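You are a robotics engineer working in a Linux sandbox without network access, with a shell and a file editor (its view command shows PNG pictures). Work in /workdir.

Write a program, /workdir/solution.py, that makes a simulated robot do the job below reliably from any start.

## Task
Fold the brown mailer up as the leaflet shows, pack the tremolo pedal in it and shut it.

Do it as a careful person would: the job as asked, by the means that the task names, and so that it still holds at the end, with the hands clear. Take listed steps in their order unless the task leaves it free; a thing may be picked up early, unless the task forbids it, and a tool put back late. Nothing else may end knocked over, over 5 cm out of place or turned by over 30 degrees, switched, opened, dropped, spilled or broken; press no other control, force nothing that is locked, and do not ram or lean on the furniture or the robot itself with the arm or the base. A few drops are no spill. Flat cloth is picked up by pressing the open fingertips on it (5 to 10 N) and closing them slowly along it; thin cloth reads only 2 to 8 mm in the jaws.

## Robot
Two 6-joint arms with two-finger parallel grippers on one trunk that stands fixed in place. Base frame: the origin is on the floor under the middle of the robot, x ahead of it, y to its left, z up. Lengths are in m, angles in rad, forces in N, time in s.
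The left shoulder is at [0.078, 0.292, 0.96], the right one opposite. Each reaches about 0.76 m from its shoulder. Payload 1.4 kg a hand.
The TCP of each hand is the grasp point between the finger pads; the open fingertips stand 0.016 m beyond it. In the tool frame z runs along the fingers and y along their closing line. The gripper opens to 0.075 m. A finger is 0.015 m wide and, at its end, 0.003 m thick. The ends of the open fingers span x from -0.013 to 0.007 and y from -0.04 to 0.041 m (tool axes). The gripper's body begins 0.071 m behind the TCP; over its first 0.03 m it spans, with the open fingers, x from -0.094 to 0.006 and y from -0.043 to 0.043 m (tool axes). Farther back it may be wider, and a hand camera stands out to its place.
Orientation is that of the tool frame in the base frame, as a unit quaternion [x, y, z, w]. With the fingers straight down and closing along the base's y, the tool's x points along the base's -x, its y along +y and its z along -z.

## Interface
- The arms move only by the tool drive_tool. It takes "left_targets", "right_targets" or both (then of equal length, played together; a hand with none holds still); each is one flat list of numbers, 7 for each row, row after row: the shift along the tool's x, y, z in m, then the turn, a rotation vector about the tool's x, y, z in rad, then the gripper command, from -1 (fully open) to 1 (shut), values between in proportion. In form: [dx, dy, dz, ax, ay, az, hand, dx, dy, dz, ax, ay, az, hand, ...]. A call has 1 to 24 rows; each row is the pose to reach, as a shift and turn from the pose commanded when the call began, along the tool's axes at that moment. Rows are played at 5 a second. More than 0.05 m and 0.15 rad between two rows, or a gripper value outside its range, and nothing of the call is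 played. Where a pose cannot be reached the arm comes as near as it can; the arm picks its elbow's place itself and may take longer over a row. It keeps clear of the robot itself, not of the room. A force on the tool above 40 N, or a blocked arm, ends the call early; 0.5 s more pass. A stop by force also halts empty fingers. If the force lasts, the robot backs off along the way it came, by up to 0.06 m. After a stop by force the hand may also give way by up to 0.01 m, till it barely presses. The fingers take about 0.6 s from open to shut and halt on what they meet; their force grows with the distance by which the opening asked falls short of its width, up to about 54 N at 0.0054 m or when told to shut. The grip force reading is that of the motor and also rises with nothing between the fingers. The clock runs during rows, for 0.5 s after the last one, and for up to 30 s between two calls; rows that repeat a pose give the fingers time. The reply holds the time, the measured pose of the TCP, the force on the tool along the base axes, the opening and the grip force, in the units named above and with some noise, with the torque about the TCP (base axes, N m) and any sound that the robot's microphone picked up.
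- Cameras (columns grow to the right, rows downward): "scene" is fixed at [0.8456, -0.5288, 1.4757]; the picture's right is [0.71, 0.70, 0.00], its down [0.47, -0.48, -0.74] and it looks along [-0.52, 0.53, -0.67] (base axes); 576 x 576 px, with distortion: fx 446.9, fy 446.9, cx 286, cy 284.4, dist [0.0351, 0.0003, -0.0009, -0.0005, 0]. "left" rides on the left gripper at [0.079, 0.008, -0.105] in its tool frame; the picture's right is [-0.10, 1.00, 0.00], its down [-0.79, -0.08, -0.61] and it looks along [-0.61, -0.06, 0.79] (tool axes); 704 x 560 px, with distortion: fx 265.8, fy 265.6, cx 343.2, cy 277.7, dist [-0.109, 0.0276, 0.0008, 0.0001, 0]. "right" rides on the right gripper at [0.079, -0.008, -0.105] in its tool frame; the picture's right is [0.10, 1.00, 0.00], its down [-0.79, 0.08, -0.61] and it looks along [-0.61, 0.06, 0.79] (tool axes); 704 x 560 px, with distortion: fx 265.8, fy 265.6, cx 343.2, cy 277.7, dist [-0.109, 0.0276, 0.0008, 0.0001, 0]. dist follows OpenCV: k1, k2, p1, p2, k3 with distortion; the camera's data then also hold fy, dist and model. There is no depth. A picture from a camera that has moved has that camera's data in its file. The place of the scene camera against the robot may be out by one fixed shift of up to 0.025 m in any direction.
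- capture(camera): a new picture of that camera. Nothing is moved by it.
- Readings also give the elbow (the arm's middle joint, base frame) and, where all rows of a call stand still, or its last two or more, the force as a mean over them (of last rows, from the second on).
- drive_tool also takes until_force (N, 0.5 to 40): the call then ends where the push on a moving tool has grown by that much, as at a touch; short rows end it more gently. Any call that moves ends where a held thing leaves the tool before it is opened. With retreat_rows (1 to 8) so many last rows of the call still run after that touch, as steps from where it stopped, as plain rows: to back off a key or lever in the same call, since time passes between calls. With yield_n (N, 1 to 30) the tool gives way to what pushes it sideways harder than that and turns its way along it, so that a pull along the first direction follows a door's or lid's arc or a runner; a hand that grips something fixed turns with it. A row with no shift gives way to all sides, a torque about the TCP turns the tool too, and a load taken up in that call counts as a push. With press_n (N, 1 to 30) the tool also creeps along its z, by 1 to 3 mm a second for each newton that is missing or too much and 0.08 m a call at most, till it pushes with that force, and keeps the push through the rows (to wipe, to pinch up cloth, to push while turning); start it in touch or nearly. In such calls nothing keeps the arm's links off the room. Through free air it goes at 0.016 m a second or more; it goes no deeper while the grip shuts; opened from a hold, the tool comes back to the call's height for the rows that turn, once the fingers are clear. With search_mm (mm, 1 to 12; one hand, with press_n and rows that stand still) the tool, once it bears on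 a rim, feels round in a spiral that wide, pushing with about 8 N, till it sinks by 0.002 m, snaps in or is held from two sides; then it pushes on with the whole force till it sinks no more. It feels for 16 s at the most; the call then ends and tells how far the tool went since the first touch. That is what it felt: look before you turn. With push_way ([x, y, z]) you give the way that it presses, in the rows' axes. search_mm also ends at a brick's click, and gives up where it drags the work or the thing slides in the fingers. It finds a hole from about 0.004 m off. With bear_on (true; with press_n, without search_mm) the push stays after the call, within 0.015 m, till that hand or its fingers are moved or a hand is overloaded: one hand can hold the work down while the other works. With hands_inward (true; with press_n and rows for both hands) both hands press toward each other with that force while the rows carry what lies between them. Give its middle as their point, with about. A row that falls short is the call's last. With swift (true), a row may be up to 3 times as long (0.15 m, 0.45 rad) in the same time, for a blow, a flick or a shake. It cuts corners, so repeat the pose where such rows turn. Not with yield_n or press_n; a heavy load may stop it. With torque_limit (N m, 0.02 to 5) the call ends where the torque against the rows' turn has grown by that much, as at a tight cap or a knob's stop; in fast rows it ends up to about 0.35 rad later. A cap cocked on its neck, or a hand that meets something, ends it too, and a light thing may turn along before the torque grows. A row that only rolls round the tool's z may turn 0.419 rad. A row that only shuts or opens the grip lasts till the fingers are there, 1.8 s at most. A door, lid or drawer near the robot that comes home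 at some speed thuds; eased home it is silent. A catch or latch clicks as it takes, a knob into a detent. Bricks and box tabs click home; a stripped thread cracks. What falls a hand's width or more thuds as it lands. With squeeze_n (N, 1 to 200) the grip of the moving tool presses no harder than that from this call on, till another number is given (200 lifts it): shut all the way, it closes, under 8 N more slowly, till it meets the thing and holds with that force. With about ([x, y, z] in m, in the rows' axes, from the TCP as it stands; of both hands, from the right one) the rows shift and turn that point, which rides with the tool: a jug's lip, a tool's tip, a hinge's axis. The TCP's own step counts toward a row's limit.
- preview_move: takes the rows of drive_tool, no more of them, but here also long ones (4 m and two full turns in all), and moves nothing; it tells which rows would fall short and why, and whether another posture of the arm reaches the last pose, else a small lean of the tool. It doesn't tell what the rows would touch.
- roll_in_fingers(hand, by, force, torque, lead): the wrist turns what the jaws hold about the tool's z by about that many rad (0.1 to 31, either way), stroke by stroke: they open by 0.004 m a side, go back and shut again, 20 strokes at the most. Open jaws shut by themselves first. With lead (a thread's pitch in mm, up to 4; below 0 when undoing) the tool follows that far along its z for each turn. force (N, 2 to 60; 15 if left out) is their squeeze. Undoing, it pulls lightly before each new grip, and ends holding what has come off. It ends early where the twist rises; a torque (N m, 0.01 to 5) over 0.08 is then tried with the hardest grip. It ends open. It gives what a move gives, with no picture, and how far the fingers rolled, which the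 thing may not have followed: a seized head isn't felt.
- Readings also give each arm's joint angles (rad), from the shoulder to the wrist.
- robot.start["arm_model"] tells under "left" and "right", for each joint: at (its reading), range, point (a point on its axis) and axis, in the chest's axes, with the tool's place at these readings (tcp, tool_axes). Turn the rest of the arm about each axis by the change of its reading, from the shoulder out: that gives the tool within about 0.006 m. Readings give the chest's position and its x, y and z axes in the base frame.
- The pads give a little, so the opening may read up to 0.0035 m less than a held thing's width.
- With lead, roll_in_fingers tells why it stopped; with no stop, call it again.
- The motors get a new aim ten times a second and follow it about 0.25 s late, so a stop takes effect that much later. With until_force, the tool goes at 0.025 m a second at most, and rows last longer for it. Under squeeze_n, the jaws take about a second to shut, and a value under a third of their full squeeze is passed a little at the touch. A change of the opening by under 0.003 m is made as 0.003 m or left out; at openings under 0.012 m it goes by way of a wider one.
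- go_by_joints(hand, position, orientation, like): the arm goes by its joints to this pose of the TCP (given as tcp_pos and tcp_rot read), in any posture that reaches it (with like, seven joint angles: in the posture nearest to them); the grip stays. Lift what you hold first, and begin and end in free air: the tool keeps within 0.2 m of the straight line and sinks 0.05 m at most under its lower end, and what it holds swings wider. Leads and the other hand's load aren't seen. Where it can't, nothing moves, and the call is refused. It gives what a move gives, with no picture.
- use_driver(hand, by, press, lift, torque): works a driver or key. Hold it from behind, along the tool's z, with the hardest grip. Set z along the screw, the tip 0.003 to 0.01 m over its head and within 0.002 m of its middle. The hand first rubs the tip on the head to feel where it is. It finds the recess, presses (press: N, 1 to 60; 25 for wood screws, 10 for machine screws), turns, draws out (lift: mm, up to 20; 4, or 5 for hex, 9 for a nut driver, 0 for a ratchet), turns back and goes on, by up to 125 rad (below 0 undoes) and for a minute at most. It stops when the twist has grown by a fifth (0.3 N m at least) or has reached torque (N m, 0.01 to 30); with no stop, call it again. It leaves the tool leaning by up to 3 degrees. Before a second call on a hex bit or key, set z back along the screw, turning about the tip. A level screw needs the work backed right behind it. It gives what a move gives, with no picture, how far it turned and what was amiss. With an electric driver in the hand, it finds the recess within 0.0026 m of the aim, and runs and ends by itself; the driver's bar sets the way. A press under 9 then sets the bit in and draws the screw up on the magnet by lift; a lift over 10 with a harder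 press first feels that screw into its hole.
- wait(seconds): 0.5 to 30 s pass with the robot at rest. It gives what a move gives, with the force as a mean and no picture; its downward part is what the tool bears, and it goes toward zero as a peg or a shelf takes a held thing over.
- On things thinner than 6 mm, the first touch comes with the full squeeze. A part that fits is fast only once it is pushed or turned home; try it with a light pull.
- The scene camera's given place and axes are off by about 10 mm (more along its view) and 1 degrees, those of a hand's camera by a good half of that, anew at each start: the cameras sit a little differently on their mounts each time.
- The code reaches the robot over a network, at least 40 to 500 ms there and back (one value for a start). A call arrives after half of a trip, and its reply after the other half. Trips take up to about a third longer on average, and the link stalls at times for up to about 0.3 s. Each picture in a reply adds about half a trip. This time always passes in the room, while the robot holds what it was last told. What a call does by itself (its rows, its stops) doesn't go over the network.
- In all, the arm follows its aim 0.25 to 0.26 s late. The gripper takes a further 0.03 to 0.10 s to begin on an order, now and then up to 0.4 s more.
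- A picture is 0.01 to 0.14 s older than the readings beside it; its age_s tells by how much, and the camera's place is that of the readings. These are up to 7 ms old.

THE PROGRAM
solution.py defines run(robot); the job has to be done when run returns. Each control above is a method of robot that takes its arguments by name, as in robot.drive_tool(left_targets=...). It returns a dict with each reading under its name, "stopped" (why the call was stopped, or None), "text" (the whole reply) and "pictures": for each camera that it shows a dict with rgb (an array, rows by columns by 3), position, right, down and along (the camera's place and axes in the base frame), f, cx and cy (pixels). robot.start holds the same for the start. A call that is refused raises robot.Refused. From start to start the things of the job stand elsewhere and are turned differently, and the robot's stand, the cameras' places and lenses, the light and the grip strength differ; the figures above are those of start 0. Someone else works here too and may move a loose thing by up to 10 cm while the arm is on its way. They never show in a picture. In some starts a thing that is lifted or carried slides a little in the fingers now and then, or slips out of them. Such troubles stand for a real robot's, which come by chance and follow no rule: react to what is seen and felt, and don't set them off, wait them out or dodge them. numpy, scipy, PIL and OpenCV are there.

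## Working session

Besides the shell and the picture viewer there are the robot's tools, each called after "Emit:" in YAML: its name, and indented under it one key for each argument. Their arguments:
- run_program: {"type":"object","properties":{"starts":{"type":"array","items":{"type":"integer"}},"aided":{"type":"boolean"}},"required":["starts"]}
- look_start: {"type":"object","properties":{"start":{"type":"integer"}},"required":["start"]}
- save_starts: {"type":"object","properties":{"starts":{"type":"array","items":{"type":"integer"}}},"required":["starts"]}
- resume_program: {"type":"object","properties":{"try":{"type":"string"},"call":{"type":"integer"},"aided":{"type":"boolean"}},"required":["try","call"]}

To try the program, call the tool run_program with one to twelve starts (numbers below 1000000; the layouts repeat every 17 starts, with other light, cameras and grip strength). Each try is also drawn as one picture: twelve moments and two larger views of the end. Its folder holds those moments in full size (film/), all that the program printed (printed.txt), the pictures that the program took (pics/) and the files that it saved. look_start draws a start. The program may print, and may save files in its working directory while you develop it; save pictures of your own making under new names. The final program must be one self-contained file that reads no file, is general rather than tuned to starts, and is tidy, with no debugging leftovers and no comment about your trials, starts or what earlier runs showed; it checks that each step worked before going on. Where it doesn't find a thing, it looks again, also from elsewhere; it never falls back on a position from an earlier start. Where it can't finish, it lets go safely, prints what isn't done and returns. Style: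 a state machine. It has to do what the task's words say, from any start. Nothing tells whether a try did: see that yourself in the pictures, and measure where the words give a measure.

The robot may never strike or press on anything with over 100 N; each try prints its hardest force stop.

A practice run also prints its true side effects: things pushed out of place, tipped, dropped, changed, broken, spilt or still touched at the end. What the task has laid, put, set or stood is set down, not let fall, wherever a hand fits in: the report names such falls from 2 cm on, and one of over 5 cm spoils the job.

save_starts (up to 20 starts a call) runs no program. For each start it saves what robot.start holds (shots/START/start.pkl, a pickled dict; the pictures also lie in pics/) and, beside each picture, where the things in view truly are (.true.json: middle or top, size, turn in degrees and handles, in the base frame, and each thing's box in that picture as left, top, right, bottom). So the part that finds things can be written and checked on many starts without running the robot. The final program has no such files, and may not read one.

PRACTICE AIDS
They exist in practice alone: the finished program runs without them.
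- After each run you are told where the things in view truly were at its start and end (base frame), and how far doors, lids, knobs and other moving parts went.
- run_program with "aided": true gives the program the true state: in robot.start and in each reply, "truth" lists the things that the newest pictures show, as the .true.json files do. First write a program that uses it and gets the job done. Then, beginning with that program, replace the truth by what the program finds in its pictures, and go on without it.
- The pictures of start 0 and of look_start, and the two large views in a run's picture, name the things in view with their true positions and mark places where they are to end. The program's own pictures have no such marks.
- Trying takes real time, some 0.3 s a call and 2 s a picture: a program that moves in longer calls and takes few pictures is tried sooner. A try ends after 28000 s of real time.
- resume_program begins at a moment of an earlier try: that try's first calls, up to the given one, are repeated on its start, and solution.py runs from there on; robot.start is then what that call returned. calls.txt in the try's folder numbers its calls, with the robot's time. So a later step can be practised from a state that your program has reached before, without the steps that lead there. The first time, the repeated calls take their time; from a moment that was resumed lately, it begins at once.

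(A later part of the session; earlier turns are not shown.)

Emit:
run_program:
  starts: [34,36,37,39,41,43,44,46,47,48,49,50]
  aided: true

```text
start 34: the program ran to its end; ended at 766 s after 372 calls; force stops 1, the hardest at 40 N; side effects: none; picture: runs/082_start34/film.png
truly, at the start (base frame, m): brown mailer middle [0.336, 0.085, 0.741], turned -75.0 degrees; tremolo pedal middle [0.665, -0.064, 0.756], turned 35.0 degrees; brown mailer inside top [0.34, 0.087, 0.743], turned -75.0 degrees; brown mailer left wall top middle [0.298, 0.225, 0.741], turned to -0.0 degrees (shut 90.0, open 0.0); brown mailer left outer wall middle [0.307, 0.194, 0.741], turned to -0.0 degrees (shut 90.0, open 0.0); brown mailer left inner wall middle [0.29, 0.256, 0.741], turned to -0.0 degrees (shut 90.0, open 0.0); brown mailer left back ear middle [0.381, 0.201, 0.741], turned to 0.0 degrees (shut 90.0, open 0.0); brown mailer right inner wall middle [0.383, -0.085, 0.741], turned to -0.0 degrees (shut 90.0, open 0.0); brown mailer right front ear middle [0.292, -0.031, 0.741], turned to -0.0 degrees (shut 90.0, open 0.0); brown mailer right wall top middle [0.375, -0.054, 0.741], turned to -0.0 degrees (shut 90.0, open 0.0); brown mailer right outer wall middle [0.366, -0.023, 0.741], turned to -0.0 degrees (shut 90.0, open 0.0); brown mailer left front ear middle [0.239, 0.162, 0.741], turned to -0.0 degrees (shut 90.0, open 0.0); brown mailer left lid wing middle [0.456, 0.214, 0.741], turned to 0.0 degrees (shut 90.0, open 0.0); brown mailer back wall middle [0.409, 0.106, 0.741], turned to -0.0 degrees (shut 90.0, open 0.0); brown mailer right back ear middle [0.434, 0.009, 0.741], turned to 0.0 degrees (shut 90.0, open 0.0); brown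 mailer front wall middle [0.264, 0.066, 0.741], turned to 0.0 degrees (shut 90.0, open 0.0)
truly, at the end (base frame, m): brown mailer left wall top middle [0.435, 0.091, 0.8], turned to 84.1 degrees (shut 90.0, open 0.0); brown mailer right wall top middle [0.424, -0.069, 0.8], turned to 81.9 degrees (shut 90.0, open 0.0); brown mailer left outer wall middle [0.435, 0.094, 0.771], turned to 89.5 degrees (shut 90.0, open 0.0); brown mailer right outer wall middle [0.424, -0.073, 0.771], turned to 89.6 degrees (shut 90.0, open 0.0); brown mailer left inner wall middle [0.435, 0.087, 0.772], turned to 95.1 degrees (shut 90.0, open 0.0); brown mailer left lid wing middle [0.436, 0.082, 0.776], turned to 90.3 degrees (shut 90.0, open 0.0); brown mailer right inner wall middle [0.425, -0.065, 0.772], turned to 97.3 degrees (shut 90.0, open 0.0); brown mailer right lid wing middle [0.427, -0.061, 0.776], turned to 90.2 degrees (shut 90.0, open 0.0); brown mailer left front ear middle [0.408, 0.093, 0.769], turned to 89.4 degrees (shut 90.0, open 0.0); brown mailer lid middle [0.43, 0.011, 0.797], turned to 91.5 degrees (shut 90.0, open 0.0); brown mailer back wall middle [0.476, 0.008, 0.771], turned to 91.3 degrees (shut 90.0, open 0.0); brown mailer tuck flap middle [0.386, 0.014, 0.77], turned to 88.1 degrees (shut 90.0, open 0.0); brown mailer front wall middle [0.383, 0.014, 0.77], turned to 89.1 degrees (shut 90.0, open 0.0); mailer leaflet middle [0.632, 0.458, 0.873], turned -43.0 degrees; green mini plug middle [0.761, -0.062, 0.754], turned -45.0 degrees; green mini plug middle [0.786, -0.088, 0.754], turned -45.0 degrees
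truly, parts that move: brown mailer left wall top turns from 90 (shut) to 0 (open) degrees: -0 at the start, -0.4 to 98.4 on the way, 84.1 at the end; brown mailer left outer wall turns from 90 (shut) to 0 (open) degrees: -0 at the start, -0.1 to 90.5 on the way, 89.5 at the end; brown mailer left inner wall turns from 90 (shut) to 0 (open) degrees: -0 at the start, -0 to 111.3 on the way, 95.1 at the end; brown mailer left back ear turns from 90 (shut) to 0 (open) degrees: 0 at the start, -35.5 to 168 on the way, 89.4 at the end; brown mailer right inner wall turns from 90 (shut) to 0 (open) degrees: -0 at the start, -0 to 110.9 on the way, 97.3 at the end; brown mailer right front ear turns from 90 (shut) to 0 (open) degrees: -0 at the start, -3.2 to 163.5 on the way, 89.4 at the end; brown mailer right wall top turns from 90 (shut) to 0 (open) degrees: -0 at the start, -0.4 to 98.3 on the way, 81.9 at the end; brown mailer right outer wall turns from 90 (shut) to 0 (open) degrees: -0 at the start, -0.1 to 90.4 on the way, 89.6 at the end

start 36: the program ran to its end; ended at 928 s after 437 calls; force stops 0; side effects: none; picture: runs/082_start36/film.png
truly, at the start (base frame, m): brown mailer middle [0.364, 0.123, 0.741], turned -122.0 degrees; tremolo pedal middle [0.457, -0.13, 0.756], turned 81.0 degrees; brown mailer inside top [0.367, 0.121, 0.743], turned -122.0 degrees; brown mailer front wall middle [0.3, 0.162, 0.741], turned to 0.0 degrees (shut 90.0, open 0.0); brown mailer left front ear middle [0.354, 0.247, 0.741], turned to -0.0 degrees (shut 90.0, open 0.0); brown mailer left outer wall middle [0.423, 0.218, 0.741], turned to -0.0 degrees (shut 90.0, open 0.0); brown mailer back wall middle [0.428, 0.083, 0.741], turned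 to -0.0 degrees (shut 90.0, open 0.0); brown mailer left wall top middle [0.44, 0.246, 0.741], turned to -0.0 degrees (shut 90.0, open 0.0); brown mailer left back ear middle [0.479, 0.169, 0.741], turned to 0.0 degrees (shut 90.0, open 0.0); brown mailer right front ear middle [0.248, 0.077, 0.741], turned to -0.0 degrees (shut 90.0, open 0.0); brown mailer left inner wall middle [0.457, 0.272, 0.741], turned to -0.0 degrees (shut 90.0, open 0.0); brown mailer right outer wall middle [0.304, 0.027, 0.741], turned to -0.0 degrees (shut 90.0, open 0.0); brown mailer right back ear middle [0.374, -0.001, 0.741], turned to 0.0 degrees (shut 90.0, open 0.0); brown mailer right wall top middle [0.287, 0.0, 0.741], turned to -0.0 degrees (shut 90.0, open 0.0); brown mailer lid middle [0.491, 0.044, 0.741], turned to -0.0 degrees (shut 90.0, open 0.0); brown mailer left lid wing middle [0.54, 0.123, 0.741], turned to 0.0 degrees (shut 90.0, open 0.0)
truly, at the end (base frame, m): brown mailer right wall top middle [0.407, -0.054, 0.8], turned to 82.4 degrees (shut 90.0, open 0.0); brown mailer left wall top middle [0.412, 0.106, 0.8], turned to 79.6 degrees (shut 90.0, open 0.0); brown mailer right outer wall middle [0.407, -0.058, 0.771], turned to 89.6 degrees (shut 90.0, open 0.0); brown mailer right inner wall middle [0.407, -0.05, 0.772], turned to 96.8 degrees (shut 90.0, open 0.0); brown mailer left outer wall middle [0.412, 0.109, 0.771], turned to 89.6 degrees (shut 90.0, open 0.0); brown mailer right lid wing middle [0.409, -0.046, 0.776], turned to 90.0 degrees (shut 90.0, open 0.0); brown mailer left inner wall middle [0.412, 0.102, 0.773], turned to 99.6 degrees (shut 90.0, open 0.0); brown mailer left front ear middle [0.385, 0.107, 0.769], turned to 89.4 degrees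 (shut 90.0, open 0.0); brown mailer lid middle [0.41, 0.026, 0.797], turned to 91.5 degrees (shut 90.0, open 0.0); brown mailer back wall middle [0.455, 0.024, 0.771], turned to 91.3 degrees (shut 90.0, open 0.0); brown mailer tuck flap middle [0.366, 0.027, 0.77], turned to 88.1 degrees (shut 90.0, open 0.0); brown mailer front wall middle [0.363, 0.027, 0.77], turned to 89.1 degrees (shut 90.0, open 0.0); green mini plug middle [0.544, -0.282, 0.754], turned -90.0 degrees; green mini plug middle [0.544, -0.318, 0.754], turned -90.0 degrees; yellow mini plug middle [0.544, -0.352, 0.754], turned -90.0 degrees; yellow mini plug middle [0.544, -0.388, 0.754], turned -90.0 degrees
truly, parts that move: brown mailer front wall turns from 90 (shut) to 0 (open) degrees: 0 at the start, 0 to 147.3 on the way, 89.1 at the end; brown mailer left front ear turns from 90 (shut) to 0 (open) degrees: -0 at the start, -29.5 to 162.6 on the way, 89.4 at the end; brown mailer left outer wall turns from 90 (shut) to 0 (open) degrees: -0 at the start, -0.1 to 90.1 on the way, 89.6 at the end; brown mailer back wall turns from 90 (shut) to 0 (open) degrees: -0 at the start, -0 to 148.4 on the way, 91.3 at the end; brown mailer left wall top turns from 90 (shut) to 0 (open) degrees: -0 at the start, -0.8 to 88.3 on the way, 79.6 at the end; brown mailer left back ear turns from 90 (shut) to 0 (open) degrees: 0 at the start, -34.1 to 168 on the way, 89.4 at the end; brown mailer right front ear turns from 90 (shut) to 0 (open) degrees: -0 at the start, -29.5 to 163.2 on the way, 89.4 at the end; brown mailer left inner wall turns from 90 (shut) to 0 (open) degrees: -0 at the start, -0 to 109.4 on the way, 99.6 at the end

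start 37: the program ran to its end; ended at 889 s after 399 calls; force stops 0; side effects: none; picture: runs/082_start37/film.png
truly, at the start (base frame, m): brown mailer middle [0.25, 0.148, 0.741], turned -33.0 degrees; tremolo pedal middle [0.524, -0.053, 0.756], turned -23.0 degrees; brown mailer inside top [0.252, 0.151, 0.743], turned -33.0 degrees; brown mailer right lid wing middle [0.408, 0.223, 0.741], turned to 0.0 degrees (shut 90.0, open 0.0); brown mailer lid middle [0.33, 0.273, 0.741], turned to -0.0 degrees (shut 90.0, open 0.0); brown mailer tuck flap middle [0.368, 0.332, 0.741], turned to -0.0 degrees (shut 90.0, open 0.0); brown mailer back wall middle [0.29, 0.211, 0.741], turned to -0.0 degrees (shut 90.0, open 0.0); brown mailer right back ear middle [0.374, 0.156, 0.741], turned to 0.0 degrees (shut 90.0, open 0.0); brown mailer left lid wing middle [0.252, 0.323, 0.741], turned to 0.0 degrees (shut 90.0, open 0.0); brown mailer left back ear middle [0.205, 0.264, 0.741], turned to 0.0 degrees (shut 90.0, open 0.0); brown mailer right outer wall middle [0.344, 0.087, 0.741], turned to -0.0 degrees (shut 90.0, open 0.0); brown mailer right wall top middle [0.372, 0.069, 0.741], turned to -0.0 degrees (shut 90.0, open 0.0); mailer leaflet middle [0.624, 0.351, 0.873], turned -57.0 degrees; brown mailer right inner wall middle [0.398, 0.052, 0.741], turned to -0.0 degrees (shut 90.0, open 0.0); brown mailer left outer wall middle [0.155, 0.208, 0.741], turned to -0.0 degrees (shut 90.0, open 0.0); brown mailer right front ear middle [0.294, 0.031, 0.741], turned to -0.0 degrees (shut 90.0, open 0.0)
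truly, at the end (base frame, m): brown mailer middle [0.419, 0.02, 0.741], turned -94.0 degrees; brown mailer left wall top middle [0.425, 0.1, 0.8], turned to 79.9 degrees (shut 90.0, open 0.0); brown mailer right wall top middle [0.413, -0.06, 0.8], turned to 83.1 degrees (shut 90.0, open 0.0); brown mailer left outer wall middle [0.425, 0.103, 0.771], turned to 89.6 degrees (shut 90.0, open 0.0); brown mailer right outer wall middle [0.413, -0.063, 0.771], turned to 89.6 degrees (shut 90.0, open 0.0); brown mailer left inner wall middle [0.425, 0.096, 0.773], turned to 99.3 degrees (shut 90.0, open 0.0); brown mailer right inner wall middle [0.413, -0.056, 0.772], turned to 96.1 degrees (shut 90.0, open 0.0); brown mailer right lid wing middle [0.415, -0.052, 0.776], turned to 90.0 degrees (shut 90.0, open 0.0); brown mailer lid middle [0.419, 0.02, 0.797], turned to 91.5 degrees (shut 90.0, open 0.0); brown mailer back wall middle [0.465, 0.016, 0.771], turned to 91.3 degrees (shut 90.0, open 0.0); brown mailer tuck flap middle [0.375, 0.023, 0.77], turned to 88.1 degrees (shut 90.0, open 0.0); brown mailer front wall middle [0.372, 0.023, 0.77], turned to 89.2 degrees (shut 90.0, open 0.0); mailer leaflet middle [0.635, 0.352, 0.873], turned -57.0 degrees; green mini plug middle [0.655, -0.027, 0.754], turned -45.0 degrees; green mini plug middle [0.68, -0.052, 0.754], turned -45.0 degrees; yellow mini plug middle [0.704, -0.076, 0.754], turned -45.0 degrees
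truly, parts that move: brown mailer right lid wing turns from 90 (shut) to 0 (open) degrees: 0 at the start, -9.8 to 134.5 on the way, 90 at the end; brown mailer lid turns from 90 (shut) to 0 (open) degrees: -0 at the start, -6.5 to 91.5 on the way, 91.5 at the end; brown mailer tuck flap turns from 90 (shut) to 0 (open) degrees: -0 at the start, -0.4 to 129.8 on the way, 88.1 at the end; brown mailer back wall turns from 90 (shut) to 0 (open) degrees: -0 at the start, -0.1 to 152 on the way, 91.3 at the end; brown mailer right back ear turns from 90 (shut) to 0 (open) degrees: 0 at the start, -48.9 to 167.3 on the way, 89.4 at the end; brown mailer left lid wing turns from 90 (shut) to 0 (open) degrees: 0 at the start, -8 to 135.9 on the way, 90.1 at the end; brown mailer left back ear turns from 90 (shut) to 0 (open) degrees: 0 at the start, -48.9 to 167.6 on the way, 89.4 at the end; brown mailer right outer wall turns from 90 (shut) to 0 (open) degrees: -0 at the start, -0.1 to 90.5 on the way, 89.6 at the end

start 39: the program ran to its end; ended at 860 s after 368 calls; force stops 0; side effects: none; picture: runs/082_start39/film.png
truly, at the start (base frame, m): brown mailer middle [0.411, 0.191, 0.741], turned -114.0 degrees; tremolo pedal middle [0.455, -0.17, 0.756], turned 24.0 degrees; brown mailer inside top [0.415, 0.189, 0.743], turned -114.0 degrees; brown mailer front wall middle [0.342, 0.221, 0.741], turned to 0.0 degrees (shut 90.0, open 0.0); brown mailer right front ear middle [0.303, 0.129, 0.741], turned to -0.0 degrees (shut 90.0, open 0.0); brown mailer left front ear middle [0.384, 0.312, 0.741], turned to -0.0 degrees (shut 90.0, open 0.0); brown mailer right outer wall middle [0.366, 0.088, 0.741], turned to -0.0 degrees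 (shut 90.0, open 0.0); brown mailer left outer wall middle [0.457, 0.294, 0.741], turned to -0.0 degrees (shut 90.0, open 0.0); brown mailer back wall middle [0.481, 0.161, 0.741], turned to -0.0 degrees (shut 90.0, open 0.0); brown mailer right wall top middle [0.353, 0.058, 0.741], turned to -0.0 degrees (shut 90.0, open 0.0); brown mailer left wall top middle [0.47, 0.324, 0.741], turned to -0.0 degrees (shut 90.0, open 0.0); brown mailer right back ear middle [0.439, 0.07, 0.741], turned to 0.0 degrees (shut 90.0, open 0.0); brown mailer left back ear middle [0.519, 0.253, 0.741], turned to 0.0 degrees (shut 90.0, open 0.0); brown mailer right inner wall middle [0.341, 0.03, 0.741], turned to -0.0 degrees (shut 90.0, open 0.0); brown mailer left inner wall middle [0.482, 0.353, 0.741], turned to -0.0 degrees (shut 90.0, open 0.0); brown mailer lid middle [0.548, 0.131, 0.741], turned to -0.0 degrees (shut 90.0, open 0.0)
truly, at the end (base frame, m): brown mailer middle [0.427, 0.017, 0.741], turned -95.0 degrees; brown mailer right wall top middle [0.42, -0.063, 0.8], turned to 81.4 degrees (shut 90.0, open 0.0); brown mailer left wall top middle [0.434, 0.097, 0.8], turned to 82.6 degrees (shut 90.0, open 0.0); brown mailer right outer wall middle [0.42, -0.066, 0.771], turned to 89.6 degrees (shut 90.0, open 0.0); brown mailer left outer wall middle [0.434, 0.1, 0.771], turned to 89.6 degrees (shut 90.0, open 0.0); brown mailer right inner wall middle [0.421, -0.059, 0.772], turned to 97.8 degrees (shut 90.0, open 0.0); brown mailer right lid wing middle [0.423, -0.055, 0.777], turned to 90.2 degrees (shut 90.0, open 0.0); brown mailer left inner wall middle [0.433, 0.093, 0.772], turned to 96.7 degrees (shut 90.0, open 0.0); brown mailer lid middle [0.427,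 0.017, 0.797], turned to 91.5 degrees (shut 90.0, open 0.0); brown mailer back wall middle [0.473, 0.013, 0.771], turned to 91.2 degrees (shut 90.0, open 0.0); brown mailer tuck flap middle [0.383, 0.021, 0.77], turned to 88.1 degrees (shut 90.0, open 0.0); brown mailer front wall middle [0.38, 0.021, 0.77], turned to 89.3 degrees (shut 90.0, open 0.0); green mini plug middle [0.594, -0.232, 0.754], turned -90.0 degrees; green mini plug middle [0.594, -0.268, 0.754], turned -90.0 degrees; yellow mini plug middle [0.594, -0.302, 0.754], turned -90.0 degrees; yellow mini plug middle [0.594, -0.338, 0.754], turned -90.0 degrees
truly, parts that move: brown mailer front wall turns from 90 (shut) to 0 (open) degrees: 0 at the start, 0 to 146.2 on the way, 89.3 at the end; brown mailer right front ear turns from 90 (shut) to 0 (open) degrees: -0 at the start, -27.6 to 163.6 on the way, 89.4 at the end; brown mailer left front ear turns from 90 (shut) to 0 (open) degrees: -0 at the start, -27.6 to 162.6 on the way, 89.4 at the end; brown mailer right outer wall turns from 90 (shut) to 0 (open) degrees: -0 at the start, -0.1 to 90.5 on the way, 89.6 at the end; brown mailer left outer wall turns from 90 (shut) to 0 (open) degrees: -0 at the start, -0.1 to 90.5 on the way, 89.6 at the end; brown mailer back wall turns from 90 (shut) to 0 (open) degrees: -0 at the start, -0 to 147.4 on the way, 91.2 at the end; brown mailer right wall top turns from 90 (shut) to 0 (open) degrees: -0 at the start, -0.5 to 98.4 on the way, 81.4 at the end; brown mailer left wall top turns from 90 (shut) to 0 (open) degrees: -0 at the start, -0.5 to 92.3 on the way, 82.6 at the end

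start 41: the program ran to its end; ended at 368 s after 170 calls; force stops 0; side effects: none; picture: runs/082_start41/film.png
truly, at the start (base frame, m): brown mailer middle [0.315, 0.035, 0.741], turned -56.0 degrees; tremolo pedal middle [0.574, -0.06, 0.756], turned -6.0 degrees; brown mailer inside top [0.318, 0.038, 0.743], turned -56.0 degrees; brown mailer left back ear middle [0.321, 0.16, 0.741], turned to 0.0 degrees (shut 90.0, open 0.0); brown mailer left outer wall middle [0.252, 0.129, 0.741], turned to -0.0 degrees (shut 90.0, open 0.0); brown mailer left wall top middle [0.235, 0.156, 0.741], turned to -0.0 degrees (shut 90.0, open 0.0); brown mailer back wall middle [0.378, 0.077, 0.741], turned to -0.0 degrees (shut 90.0, open 0.0); brown mailer left inner wall middle [0.217, 0.182, 0.741], turned to -0.0 degrees (shut 90.0, open 0.0); brown mailer left lid wing middle [0.388, 0.195, 0.741], turned to 0.0 degrees (shut 90.0, open 0.0); brown mailer left front ear middle [0.198, 0.078, 0.741], turned to -0.0 degrees (shut 90.0, open 0.0); brown mailer lid middle [0.439, 0.118, 0.741], turned to -0.0 degrees (shut 90.0, open 0.0); brown mailer front wall middle [0.252, -0.006, 0.741], turned to 0.0 degrees (shut 90.0, open 0.0); brown mailer right front ear middle [0.308, -0.089, 0.741], turned to -0.0 degrees (shut 90.0, open 0.0); brown mailer right back ear middle [0.431, -0.007, 0.741], turned to 0.0 degrees (shut 90.0, open 0.0); brown mailer tuck flap middle [0.498, 0.157, 0.741], turned to -0.0 degrees (shut 90.0, open 0.0); brown mailer right wall top middle [0.395, -0.085, 0.741], turned to -0.0 degrees (shut 90.0, open 0.0)
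truly, at the end (base frame, m): brown mailer middle [0.435, -0.07, 0.77], turned -135.0 degrees; tremolo pedal middle [0.614, -0.177, 0.756], turned 12.0 degrees; brown mailer inside top [0.438, -0.073, 0.769], turned -135.0 degrees; brown mailer right front ear middle [0.322, -0.098, 0.815], turned to 0.0 degrees (shut 90.0, open 0.0); brown mailer front wall middle [0.393, -0.027, 0.815], turned to 0.9 degrees (shut 90.0, open 0.0); brown mailer right outer wall middle [0.355, -0.149, 0.77], turned to -0.7 degrees (shut 90.0, open 0.0); brown mailer right wall top middle [0.332, -0.171, 0.77], turned to -0.6 degrees (shut 90.0, open 0.0); brown mailer right lid wing middle [0.464, -0.232, 0.771], turned to -1.3 degrees (shut 90.0, open 0.0); brown mailer right back ear middle [0.409, -0.185, 0.75], turned to -1.3 degrees (shut 90.0, open 0.0); brown mailer back wall middle [0.481, -0.116, 0.751], turned to 54.0 degrees (shut 90.0, open 0.0); brown mailer lid middle [0.53, -0.167, 0.772], turned to -1.5 degrees (shut 90.0, open 0.0); brown mailer right inner wall middle [0.309, -0.193, 0.769], turned to 0.1 degrees (shut 90.0, open 0.0); brown mailer left front ear middle [0.465, 0.042, 0.815], turned to 1.2 degrees (shut 90.0, open 0.0); brown mailer tuck flap middle [0.578, -0.215, 0.791], turned to 0.0 degrees (shut 90.0, open 0.0); brown mailer left lid wing middle [0.594, -0.101, 0.777], turned to 17.2 degrees (shut 90.0, open 0.0); brown mailer left outer wall middle [0.515, 0.009, 0.77], turned to 1.0 degrees (shut 90.0, open 0.0)
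truly, parts that move: brown mailer left back ear turns from 90 (shut) to 0 (open) degrees: 0 at the start, -1.3 to 2.2 on the way, -0 at the end; brown mailer left outer wall turns from 90 (shut) to 0 (open) degrees: -0 at the start, -0.1 to 1.1 on the way, 1 at the end; brown mailer left wall top turns from 90 (shut) to 0 (open) degrees: -0 at the start, -0.4 to 0.3 on the way, 0.3 at the end; brown mailer back wall turns from 90 (shut) to 0 (open) degrees: -0 at the start, -0 to 135.1 on the way, 54 at the end; brown mailer left inner wall turns from 90 (shut) to 0 (open) degrees: -0 at the start, -0 to 0.5 on the way, 0.4 at the end; brown mailer left lid wing turns from 90 (shut) to 0 (open) degrees: 0 at the start, 0 to 35.1 on the way, 17.2 at the end; brown mailer left front ear turns from 90 (shut) to 0 (open) degrees: -0 at the start, -0 to 1.2 on the way, 1.2 at the end; brown mailer lid turns from 90 (shut) to 0 (open) degrees: -0 at the start, -2.5 to 3.4 on the way, -1.5 at the end

start 43: the program ran to its end; ended at 984 s after 408 calls; force stops 1, the hardest at 40 N; side effects: none; picture: runs/082_start43/film.png
truly, at the start (base frame, m): brown mailer middle [0.331, 0.143, 0.741], turned -40.0 degrees; tremolo pedal middle [0.581, -0.036, 0.756], turned -118.0 degrees; brown mailer inside top [0.333, 0.146, 0.743], turned -40.0 degrees; brown mailer left back ear middle [0.301, 0.264, 0.741], turned to 0.0 degrees (shut 90.0, open 0.0); brown mailer left outer wall middle [0.244, 0.215, 0.741], turned to -0.0 degrees (shut 90.0, open 0.0); brown mailer left wall top middle [0.219, 0.236, 0.741], turned to -0.0 degrees (shut 90.0, open 0.0); brown mailer left lid wing middle [0.355, 0.317, 0.741], turned to 0.0 degrees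 (shut 90.0, open 0.0); brown mailer back wall middle [0.379, 0.201, 0.741], turned to -0.0 degrees (shut 90.0, open 0.0); brown mailer left inner wall middle [0.195, 0.256, 0.741], turned to -0.0 degrees (shut 90.0, open 0.0); brown mailer lid middle [0.426, 0.258, 0.741], turned to -0.0 degrees (shut 90.0, open 0.0); brown mailer left front ear middle [0.206, 0.15, 0.741], turned to -0.0 degrees (shut 90.0, open 0.0); brown mailer front wall middle [0.282, 0.085, 0.741], turned to 0.0 degrees (shut 90.0, open 0.0); brown mailer tuck flap middle [0.471, 0.311, 0.741], turned to -0.0 degrees (shut 90.0, open 0.0); brown mailer right back ear middle [0.455, 0.136, 0.741], turned to 0.0 degrees (shut 90.0, open 0.0); brown mailer right lid wing middle [0.497, 0.198, 0.741], turned to 0.0 degrees (shut 90.0, open 0.0); brown mailer right outer wall middle [0.417, 0.071, 0.741], turned to -0.0 degrees (shut 90.0, open 0.0)
truly, at the end (base frame, m): brown mailer left wall top middle [0.43, 0.093, 0.8], turned to 79.8 degrees (shut 90.0, open 0.0); brown mailer right wall top middle [0.422, -0.067, 0.8], turned to 82.2 degrees (shut 90.0, open 0.0); brown mailer left outer wall middle [0.43, 0.097, 0.771], turned to 89.6 degrees (shut 90.0, open 0.0); brown mailer right outer wall middle [0.422, -0.07, 0.771], turned to 89.6 degrees (shut 90.0, open 0.0); brown mailer left inner wall middle [0.43, 0.09, 0.773], turned to 99.4 degrees (shut 90.0, open 0.0); brown mailer left lid wing middle [0.431, 0.085, 0.777], turned to 90.4 degrees (shut 90.0, open 0.0); brown mailer right inner wall middle [0.423, -0.063, 0.772], turned to 97.0 degrees (shut 90.0, open 0.0); brown mailer right lid wing middle [0.424, -0.059, 0.777], turned to 90.2 degrees (shut 90.0, open 0.0); brown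 mailer lid middle [0.426, 0.013, 0.797], turned to 91.3 degrees (shut 90.0, open 0.0); brown mailer back wall middle [0.472, 0.011, 0.771], turned to 91.3 degrees (shut 90.0, open 0.0); brown mailer tuck flap middle [0.382, 0.015, 0.77], turned to 88.2 degrees (shut 90.0, open 0.0); brown mailer front wall middle [0.379, 0.016, 0.77], turned to 89.1 degrees (shut 90.0, open 0.0); mailer leaflet middle [0.713, 0.357, 0.873], turned -32.0 degrees; green mini plug middle [0.726, -0.027, 0.754], turned -45.0 degrees; green mini plug middle [0.751, -0.052, 0.754], turned -45.0 degrees; yellow mini plug middle [0.775, -0.076, 0.754], turned -45.0 degrees
truly, parts that move: brown mailer left back ear turns from 90 (shut) to 0 (open) degrees: 0 at the start, -32.4 to 168.3 on the way, 89.4 at the end; brown mailer left outer wall turns from 90 (shut) to 0 (open) degrees: -0 at the start, -0.1 to 90.5 on the way, 89.6 at the end; brown mailer left wall top turns from 90 (shut) to 0 (open) degrees: -0 at the start, -0.4 to 84.9 on the way, 79.8 at the end; brown mailer left lid wing turns from 90 (shut) to 0 (open) degrees: 0 at the start, -8 to 138.4 on the way, 90.4 at the end; brown mailer back wall turns from 90 (shut) to 0 (open) degrees: -0 at the start, -0 to 148 on the way, 91.3 at the end; brown mailer left inner wall turns from 90 (shut) to 0 (open) degrees: -0 at the start, -0 to 109.1 on the way, 99.4 at the end; brown mailer lid turns from 90 (shut) to 0 (open) degrees: -0 at the start, -7.1 to 91.5 on the way, 91.3 at the end; brown mailer left front ear turns from 90 (shut) to 0 (open) degrees: -0 at the start, -0.5 to 163.1 on the way, 89.4 at the end

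start 44: the program ran to its end; ended at 787 s after 391 calls; force stops 0; side effects: none; picture: runs/082_start44/film.png
truly, at the start (base frame, m): brown mailer middle [0.306, 0.101, 0.741], turned -16.0 degrees; tremolo pedal middle [0.53, -0.048, 0.756], turned 173.0 degrees; brown mailer inside top [0.307, 0.105, 0.743], turned -16.0 degrees; brown mailer lid middle [0.347, 0.245, 0.741], turned to -0.0 degrees (shut 90.0, open 0.0); brown mailer tuck flap middle [0.366, 0.312, 0.741], turned to -0.0 degrees (shut 90.0, open 0.0); brown mailer left lid wing middle [0.257, 0.27, 0.741], turned to 0.0 degrees (shut 90.0, open 0.0); brown mailer back wall middle [0.327, 0.174, 0.741], turned to -0.0 degrees (shut 90.0, open 0.0); brown mailer right lid wing middle [0.436, 0.219, 0.741], turned to 0.0 degrees (shut 90.0, open 0.0); brown mailer left back ear middle [0.23, 0.199, 0.741], turned to 0.0 degrees (shut 90.0, open 0.0); brown mailer right back ear middle [0.423, 0.145, 0.741], turned to 0.0 degrees (shut 90.0, open 0.0); brown mailer left outer wall middle [0.198, 0.131, 0.741], turned to -0.0 degrees (shut 90.0, open 0.0); brown mailer left wall top middle [0.167, 0.14, 0.741], turned to -0.0 degrees (shut 90.0, open 0.0); brown mailer right outer wall middle [0.415, 0.071, 0.741], turned to -0.0 degrees (shut 90.0, open 0.0); brown mailer left inner wall middle [0.136, 0.149, 0.741], turned to -0.0 degrees (shut 90.0, open 0.0); brown mailer right wall top middle [0.446, 0.062, 0.741], turned to -0.0 degrees (shut 90.0, open 0.0); mailer leaflet middle [0.623, 0.35, 0.873], turned -43.0 degrees
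truly, at the end (base frame, m): brown mailer middle [0.422, 0.024, 0.741], turned -91.0 degrees; tremolo pedal middle [0.607, -0.176, 0.756], turned -168.0 degrees; brown mailer inside top [0.426, 0.024, 0.743], turned -91.0 degrees; brown mailer left wall top middle [0.423, 0.143, 0.791], turned to 39.4 degrees (shut 90.0, open 0.0); brown mailer left lid wing middle [0.471, 0.116, 0.844], turned to -3.1 degrees (shut 90.0, open 0.0); brown mailer right lid wing middle [0.467, -0.069, 0.844], turned to -0.9 degrees (shut 90.0, open 0.0); brown mailer left inner wall middle [0.423, 0.116, 0.802], turned to 71.8 degrees (shut 90.0, open 0.0); brown mailer right wall top middle [0.421, -0.056, 0.8], turned to 81.3 degrees (shut 90.0, open 0.0); brown mailer left outer wall middle [0.423, 0.126, 0.764], turned to 51.9 degrees (shut 90.0, open 0.0); brown mailer right outer wall middle [0.42, -0.059, 0.771], turned to 89.6 degrees (shut 90.0, open 0.0); brown mailer left front ear middle [0.397, 0.105, 0.769], turned to 89.2 degrees (shut 90.0, open 0.0); brown mailer left back ear middle [0.449, 0.104, 0.769], turned to 89.2 degrees (shut 90.0, open 0.0); brown mailer right inner wall middle [0.421, -0.052, 0.772], turned to 97.9 degrees (shut 90.0, open 0.0); brown mailer right back ear middle [0.447, -0.056, 0.769], turned to 89.4 degrees (shut 90.0, open 0.0); brown mailer lid middle [0.468, 0.024, 0.844], turned to -0.7 degrees (shut 90.0, open 0.0); brown mailer tuck flap middle [0.468, 0.024, 0.915], turned to 0.3 degrees (shut 90.0, open 0.0)
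truly, parts that move: brown mailer lid turns from 90 (shut) to 0 (open) degrees: -0 at the start, -5.6 to 3.8 on the way, -0.7 at the end; brown mailer tuck flap turns from 90 (shut) to 0 (open) degrees: -0 at the start, -0 to 0.4 on the way, 0.3 at the end; brown mailer left lid wing turns from 90 (shut) to 0 (open) degrees: 0 at the start, -7.6 to 38.5 on the way, -3.1 at the end; brown mailer back wall turns from 90 (shut) to 0 (open) degrees: -0 at the start, -0 to 148.6 on the way, 90.4 at the end; brown mailer right lid wing turns from 90 (shut) to 0 (open) degrees: 0 at the start, -7.4 to 0.2 on the way, -0.9 at the end; brown mailer left back ear turns from 90 (shut) to 0 (open) degrees: 0 at the start, -35.3 to 167 on the way, 89.2 at the end; brown mailer right back ear turns from 90 (shut) to 0 (open) degrees: 0 at the start, -35.3 to 164.8 on the way, 89.4 at the end; brown mailer left outer wall turns from 90 (shut) to 0 (open) degrees: -0 at the start, -0.2 to 90.5 on the way, 51.9 at the end

start 46: the program ran to its end; ended at 924 s after 451 calls; force stops 0; side effects: none; picture: runs/082_start46/film.png
truly, at the start (base frame, m): brown mailer middle [0.301, 0.073, 0.741], turned -9.0 degrees; tremolo pedal middle [0.565, -0.128, 0.756], turned 162.0 degrees; brown mailer inside top [0.301, 0.077, 0.743], turned -9.0 degrees; brown mailer back wall middle [0.313, 0.148, 0.741], turned to -0.0 degrees (shut 90.0, open 0.0); brown mailer lid middle [0.325, 0.221, 0.741], turned to -0.0 degrees (shut 90.0, open 0.0); brown mailer right lid wing middle [0.416, 0.206, 0.741], turned to 0.0 degrees (shut 90.0, open 0.0); brown mailer right back ear middle [0.411, 0.13, 0.741], turned to 0.0 degrees (shut 90.0, open 0.0); brown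 mailer tuck flap middle [0.336, 0.29, 0.741], turned to -0.0 degrees (shut 90.0, open 0.0); brown mailer right outer wall middle [0.412, 0.055, 0.741], turned to -0.0 degrees (shut 90.0, open 0.0); brown mailer left lid wing middle [0.233, 0.236, 0.741], turned to 0.0 degrees (shut 90.0, open 0.0); brown mailer left back ear middle [0.214, 0.162, 0.741], turned to 0.0 degrees (shut 90.0, open 0.0); brown mailer right wall top middle [0.444, 0.05, 0.741], turned to -0.0 degrees (shut 90.0, open 0.0); brown mailer right inner wall middle [0.475, 0.045, 0.741], turned to -0.0 degrees (shut 90.0, open 0.0); brown mailer left outer wall middle [0.19, 0.091, 0.741], turned to -0.0 degrees (shut 90.0, open 0.0); brown mailer front wall middle [0.289, -0.001, 0.741], turned to 0.0 degrees (shut 90.0, open 0.0); brown mailer right front ear middle [0.387, -0.016, 0.741], turned to -0.0 degrees (shut 90.0, open 0.0)
truly, at the end (base frame, m): brown mailer left wall top middle [0.445, 0.1, 0.8], turned to 79.7 degrees (shut 90.0, open 0.0); brown mailer right wall top middle [0.441, -0.06, 0.8], turned to 80.1 degrees (shut 90.0, open 0.0); brown mailer left outer wall middle [0.445, 0.103, 0.771], turned to 89.6 degrees (shut 90.0, open 0.0); brown mailer right outer wall middle [0.441, -0.064, 0.771], turned to 89.6 degrees (shut 90.0, open 0.0); brown mailer left inner wall middle [0.445, 0.096, 0.773], turned to 99.5 degrees (shut 90.0, open 0.0); brown mailer right inner wall middle [0.441, -0.057, 0.772], turned to 99.1 degrees (shut 90.0, open 0.0); brown mailer right lid wing middle [0.443, -0.052, 0.777], turned to 90.0 degrees (shut 90.0, open 0.0); brown mailer lid middle [0.443, 0.02, 0.798], turned to 90.8 degrees (shut 90.0, open 0.0); brown mailer back wall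 middle [0.489, 0.019, 0.771], turned to 91.2 degrees (shut 90.0, open 0.0); brown mailer tuck flap middle [0.399, 0.021, 0.771], turned to 88.8 degrees (shut 90.0, open 0.0); brown mailer front wall middle [0.396, 0.021, 0.77], turned to 89.2 degrees (shut 90.0, open 0.0); mailer leaflet middle [0.582, 0.397, 0.873], turned -25.0 degrees; green mini plug middle [0.726, -0.097, 0.754], turned -45.0 degrees; green mini plug middle [0.751, -0.123, 0.754], turned -45.0 degrees; yellow mini plug middle [0.775, -0.147, 0.754], turned -45.0 degrees; yellow mini plug middle [0.8, -0.172, 0.754], turned -45.0 degrees
truly, parts that move: brown mailer back wall turns from 90 (shut) to 0 (open) degrees: -0 at the start, -0 to 147.8 on the way, 91.2 at the end; brown mailer lid turns from 90 (shut) to 0 (open) degrees: -0 at the start, -6.2 to 91.5 on the way, 90.8 at the end; brown mailer right lid wing turns from 90 (shut) to 0 (open) degrees: 0 at the start, -5 to 134.5 on the way, 90 at the end; brown mailer right back ear turns from 90 (shut) to 0 (open) degrees: 0 at the start, -31.6 to 162.3 on the way, 89.4 at the end; brown mailer tuck flap turns from 90 (shut) to 0 (open) degrees: -0 at the start, -1.3 to 133.5 on the way, 88.8 at the end; brown mailer right outer wall turns from 90 (shut) to 0 (open) degrees: -0 at the start, -0.1 to 90.5 on the way, 89.6 at the end; brown mailer left lid wing turns from 90 (shut) to 0 (open) degrees: 0 at the start, -7.9 to 136.3 on the way, 90.3 at the end; brown mailer left back ear turns from 90 (shut) to 0 (open) degrees: 0 at the start, -31.6 to 167.6 on the way, 89.4 at the end

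start 47: the program ran to its end; ended at 782 s after 341 calls; force stops 0; side effects: none; picture: runs/082_start47/film.png
truly, at the start (base frame, m): brown mailer middle [0.337, 0.14, 0.741], turned -62.0 degrees; tremolo pedal middle [0.589, -0.044, 0.756], turned -123.0 degrees; brown mailer inside top [0.34, 0.142, 0.743], turned -62.0 degrees; brown mailer left back ear middle [0.355, 0.263, 0.741], turned to 0.0 degrees (shut 90.0, open 0.0); brown mailer left outer wall middle [0.284, 0.239, 0.741], turned to -0.0 degrees (shut 90.0, open 0.0); brown mailer left wall top middle [0.269, 0.268, 0.741], turned to -0.0 degrees (shut 90.0, open 0.0); brown mailer left inner wall middle [0.254, 0.296, 0.741], turned to -0.0 degrees (shut 90.0, open 0.0); brown mailer left lid wing middle [0.425, 0.292, 0.741], turned to 0.0 degrees (shut 90.0, open 0.0); brown mailer back wall middle [0.403, 0.176, 0.741], turned to -0.0 degrees (shut 90.0, open 0.0); brown mailer left front ear middle [0.224, 0.194, 0.741], turned to -0.0 degrees (shut 90.0, open 0.0); brown mailer lid middle [0.469, 0.21, 0.741], turned to -0.0 degrees (shut 90.0, open 0.0); brown mailer front wall middle [0.27, 0.105, 0.741], turned to 0.0 degrees (shut 90.0, open 0.0); brown mailer tuck flap middle [0.53, 0.243, 0.741], turned to -0.0 degrees (shut 90.0, open 0.0); brown mailer right back ear middle [0.449, 0.087, 0.741], turned to 0.0 degrees (shut 90.0, open 0.0); brown mailer right lid wing middle [0.512, 0.128, 0.741], turned to 0.0 degrees (shut 90.0, open 0.0); brown mailer right outer wall middle [0.39, 0.041, 0.741], turned to -0.0 degrees (shut 90.0, open 0.0)
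truly, at the end (base frame, m): brown mailer right wall top middle [0.424, -0.061, 0.8], turned to 85.7 degrees (shut 90.0, open 0.0); brown mailer left wall top middle [0.438, 0.099, 0.8], turned to 81.2 degrees (shut 90.0, open 0.0); brown mailer right outer wall middle [0.423, -0.064, 0.771], turned to 89.5 degrees (shut 90.0, open 0.0); brown mailer left outer wall middle [0.438, 0.102, 0.771], turned to 89.6 degrees (shut 90.0, open 0.0); brown mailer right lid wing middle [0.426, -0.053, 0.777], turned to 90.4 degrees (shut 90.0, open 0.0); brown mailer right inner wall middle [0.424, -0.057, 0.772], turned to 93.6 degrees (shut 90.0, open 0.0); brown mailer left inner wall middle [0.437, 0.095, 0.772], turned to 98.0 degrees (shut 90.0, open 0.0); brown mailer lid middle [0.431, 0.019, 0.798], turned to 91.1 degrees (shut 90.0, open 0.0); brown mailer back wall middle [0.476, 0.015, 0.771], turned to 91.2 degrees (shut 90.0, open 0.0); brown mailer tuck flap middle [0.387, 0.023, 0.771], turned to 88.5 degrees (shut 90.0, open 0.0); brown mailer front wall middle [0.384, 0.023, 0.77], turned to 89.2 degrees (shut 90.0, open 0.0); mailer leaflet middle [0.589, 0.479, 0.873], turned -26.0 degrees; green mini plug middle [0.761, -0.062, 0.754], turned -45.0 degrees; green mini plug middle [0.786, -0.087, 0.754], turned -45.0 degrees; yellow mini plug middle [0.81, -0.112, 0.754], turned -45.0 degrees; yellow mini plug middle [0.836, -0.137, 0.754], turned -45.0 degrees
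truly, parts that move: brown mailer left back ear turns from 90 (shut) to 0 (open) degrees: 0 at the start, -42.9 to 167.4 on the way, 89.4 at the end; brown mailer left outer wall turns from 90 (shut) to 0 (open) degrees: -0 at the start, -0.1 to 90.5 on the way, 89.6 at the end; brown mailer left wall top turns from 90 (shut) to 0 (open) degrees: -0 at the start, -0.4 to 95.5 on the way, 81.2 at the end; brown mailer left inner wall turns from 90 (shut) to 0 (open) degrees: -0 at the start, -0 to 111 on the way, 98 at the end; brown mailer left lid wing turns from 90 (shut) to 0 (open) degrees: 0 at the start, -7.9 to 138.6 on the way, 90.3 at the end; brown mailer back wall turns from 90 (shut) to 0 (open) degrees: -0 at the start, -0 to 150.5 on the way, 91.2 at the end; brown mailer left front ear turns from 90 (shut) to 0 (open) degrees: -0 at the start, -37.4 to 162.6 on the way, 89.4 at the end; brown mailer lid turns from 90 (shut) to 0 (open) degrees: -0 at the start, -7.9 to 91.5 on the way, 91.1 at the end

start 48: the program ran to its end; ended at 854 s after 401 calls; force stops 0; side effects: none; picture: runs/082_start48/film.png
truly, at the start (base frame, m): brown mailer middle [0.355, 0.024, 0.741], turned -32.0 degrees; tremolo pedal middle [0.632, -0.157, 0.756], turned 57.0 degrees; brown mailer inside top [0.358, 0.027, 0.743], turned -32.0 degrees; brown mailer left outer wall middle [0.26, 0.083, 0.741], turned to -0.0 degrees (shut 90.0, open 0.0); brown mailer left wall top middle [0.233, 0.101, 0.741], turned to -0.0 degrees (shut 90.0, open 0.0); brown mailer left inner wall middle [0.206, 0.117, 0.741], turned to -0.0 degrees (shut 90.0, open 0.0); brown mailer left back ear middle [0.31, 0.139, 0.741], turned to 0.0 degrees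 (shut 90.0, open 0.0); brown mailer left front ear middle [0.231, 0.014, 0.741], turned to -0.0 degrees (shut 90.0, open 0.0); brown mailer back wall middle [0.396, 0.088, 0.741], turned to -0.0 degrees (shut 90.0, open 0.0); brown mailer front wall middle [0.316, -0.04, 0.741], turned to 0.0 degrees (shut 90.0, open 0.0); brown mailer left lid wing middle [0.356, 0.199, 0.741], turned to 0.0 degrees (shut 90.0, open 0.0); brown mailer lid middle [0.435, 0.15, 0.741], turned to -0.0 degrees (shut 90.0, open 0.0); brown mailer right back ear middle [0.479, 0.033, 0.741], turned to 0.0 degrees (shut 90.0, open 0.0); brown mailer right outer wall middle [0.451, -0.036, 0.741], turned to -0.0 degrees (shut 90.0, open 0.0); brown mailer right front ear middle [0.401, -0.092, 0.741], turned to -0.0 degrees (shut 90.0, open 0.0); brown mailer tuck flap middle [0.472, 0.21, 0.741], turned to -0.0 degrees (shut 90.0, open 0.0)
truly, at the end (base frame, m): brown mailer middle [0.433, 0.009, 0.741], turned -94.0 degrees; brown mailer left wall top middle [0.439, 0.089, 0.8], turned to 80.2 degrees (shut 90.0, open 0.0); brown mailer right wall top middle [0.427, -0.071, 0.8], turned to 81.6 degrees (shut 90.0, open 0.0); brown mailer left outer wall middle [0.439, 0.092, 0.771], turned to 89.6 degrees (shut 90.0, open 0.0); brown mailer right outer wall middle [0.427, -0.074, 0.771], turned to 89.6 degrees (shut 90.0, open 0.0); brown mailer left inner wall middle [0.439, 0.085, 0.772], turned to 98.9 degrees (shut 90.0, open 0.0); brown mailer right inner wall middle [0.427, -0.067, 0.772], turned to 97.6 degrees (shut 90.0, open 0.0); brown mailer right lid wing middle [0.429, -0.063, 0.777], turned to 90.3 degrees (shut 90.0, open 0.0); brown mailer lid middle [0.433, 0.009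, 0.798], turned to 91.2 degrees (shut 90.0, open 0.0); brown mailer back wall middle [0.479, 0.006, 0.771], turned to 91.2 degrees (shut 90.0, open 0.0); brown mailer tuck flap middle [0.389, 0.013, 0.77], turned to 88.4 degrees (shut 90.0, open 0.0); brown mailer front wall middle [0.386, 0.013, 0.77], turned to 89.2 degrees (shut 90.0, open 0.0); mailer leaflet middle [0.642, 0.347, 0.873], turned -34.0 degrees; green mini plug middle [0.761, -0.133, 0.754], turned -45.0 degrees; green mini plug middle [0.786, -0.158, 0.754], turned -45.0 degrees; yellow mini plug middle [0.81, -0.182, 0.754], turned -45.0 degrees
truly, parts that move: brown mailer left outer wall turns from 90 (shut) to 0 (open) degrees: -0 at the start, -0.2 to 90.5 on the way, 89.6 at the end; brown mailer left wall top turns from 90 (shut) to 0 (open) degrees: -0 at the start, -0.4 to 98.3 on the way, 80.2 at the end; brown mailer left inner wall turns from 90 (shut) to 0 (open) degrees: -0 at the start, -0 to 111.6 on the way, 98.9 at the end; brown mailer left back ear turns from 90 (shut) to 0 (open) degrees: 0 at the start, -30.1 to 167.4 on the way, 89.4 at the end; brown mailer left front ear turns from 90 (shut) to 0 (open) degrees: -0 at the start, -30.7 to 162.7 on the way, 89.4 at the end; brown mailer back wall turns from 90 (shut) to 0 (open) degrees: -0 at the start, -0 to 147.5 on the way, 91.2 at the end; brown mailer front wall turns from 90 (shut) to 0 (open) degrees: 0 at the start, 0 to 147.5 on the way, 89.2 at the end; brown mailer left lid wing turns from 90 (shut) to 0 (open) degrees: 0 at the start, -8 to 138.2 on the way, 90.5 at the end

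start 49: the program ran to its end; ended at 778 s after 368 calls; force stops 0; side effects: none; picture: runs/082_start49/film.png
truly, at the start (base frame, m): brown mailer middle [0.38, 0.055, 0.741], turned -80.0 degrees; tremolo pedal middle [0.605, -0.161, 0.756], turned 73.0 degrees; brown mailer inside top [0.384, 0.055, 0.743], turned -80.0 degrees; brown mailer left front ear middle [0.29, 0.141, 0.741], turned to -0.0 degrees (shut 90.0, open 0.0); brown mailer left outer wall middle [0.361, 0.166, 0.741], turned to -0.0 degrees (shut 90.0, open 0.0); brown mailer front wall middle [0.306, 0.042, 0.741], turned to 0.0 degrees (shut 90.0, open 0.0); brown mailer left wall top middle [0.355, 0.197, 0.741], turned to -0.0 degrees (shut 90.0, open 0.0); brown mailer left inner wall middle [0.35, 0.228, 0.741], turned to -0.0 degrees (shut 90.0, open 0.0); brown mailer left back ear middle [0.436, 0.166, 0.741], turned to 0.0 degrees (shut 90.0, open 0.0); brown mailer back wall middle [0.454, 0.067, 0.741], turned to -0.0 degrees (shut 90.0, open 0.0); brown mailer right front ear middle [0.324, -0.056, 0.741], turned to -0.0 degrees (shut 90.0, open 0.0); brown mailer right outer wall middle [0.399, -0.056, 0.741], turned to -0.0 degrees (shut 90.0, open 0.0); brown mailer left lid wing middle [0.511, 0.171, 0.741], turned to 0.0 degrees (shut 90.0, open 0.0); brown mailer lid middle [0.527, 0.08, 0.741], turned to -0.0 degrees (shut 90.0, open 0.0); brown mailer right back ear middle [0.469, -0.031, 0.741], turned to 0.0 degrees (shut 90.0, open 0.0); brown mailer right wall top middle [0.404, -0.088, 0.741], turned to -0.0 degrees (shut 90.0, open 0.0)
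truly, at the end (base frame, m): brown mailer right wall top middle [0.439, -0.058, 0.8], turned to 79.9 degrees (shut 90.0, open 0.0); brown mailer left wall top middle [0.446, 0.102, 0.8], turned to 84.8 degrees (shut 90.0, open 0.0); brown mailer right outer wall middle [0.439, -0.061, 0.771], turned to 89.6 degrees (shut 90.0, open 0.0); brown mailer left outer wall middle [0.446, 0.106, 0.771], turned to 89.5 degrees (shut 90.0, open 0.0); brown mailer right inner wall middle [0.439, -0.054, 0.773], turned to 99.3 degrees (shut 90.0, open 0.0); brown mailer right lid wing middle [0.441, -0.05, 0.777], turned to 90.6 degrees (shut 90.0, open 0.0); brown mailer left inner wall middle [0.446, 0.099, 0.772], turned to 94.5 degrees (shut 90.0, open 0.0); brown mailer left front ear middle [0.419, 0.103, 0.769], turned to 89.4 degrees (shut 90.0, open 0.0); brown mailer lid middle [0.443, 0.022, 0.797], turned to 91.4 degrees (shut 90.0, open 0.0); brown mailer back wall middle [0.488, 0.02, 0.771], turned to 91.2 degrees (shut 90.0, open 0.0); brown mailer tuck flap middle [0.399, 0.024, 0.77], turned to 88.1 degrees (shut 90.0, open 0.0); brown mailer front wall middle [0.396, 0.024, 0.77], turned to 89.2 degrees (shut 90.0, open 0.0); mailer leaflet middle [0.678, 0.336, 0.873], turned -55.0 degrees; green mini plug middle [0.761, -0.133, 0.754], turned -45.0 degrees; green mini plug middle [0.786, -0.158, 0.754], turned -45.0 degrees; yellow mini plug middle [0.81, -0.182, 0.754], turned -45.0 degrees
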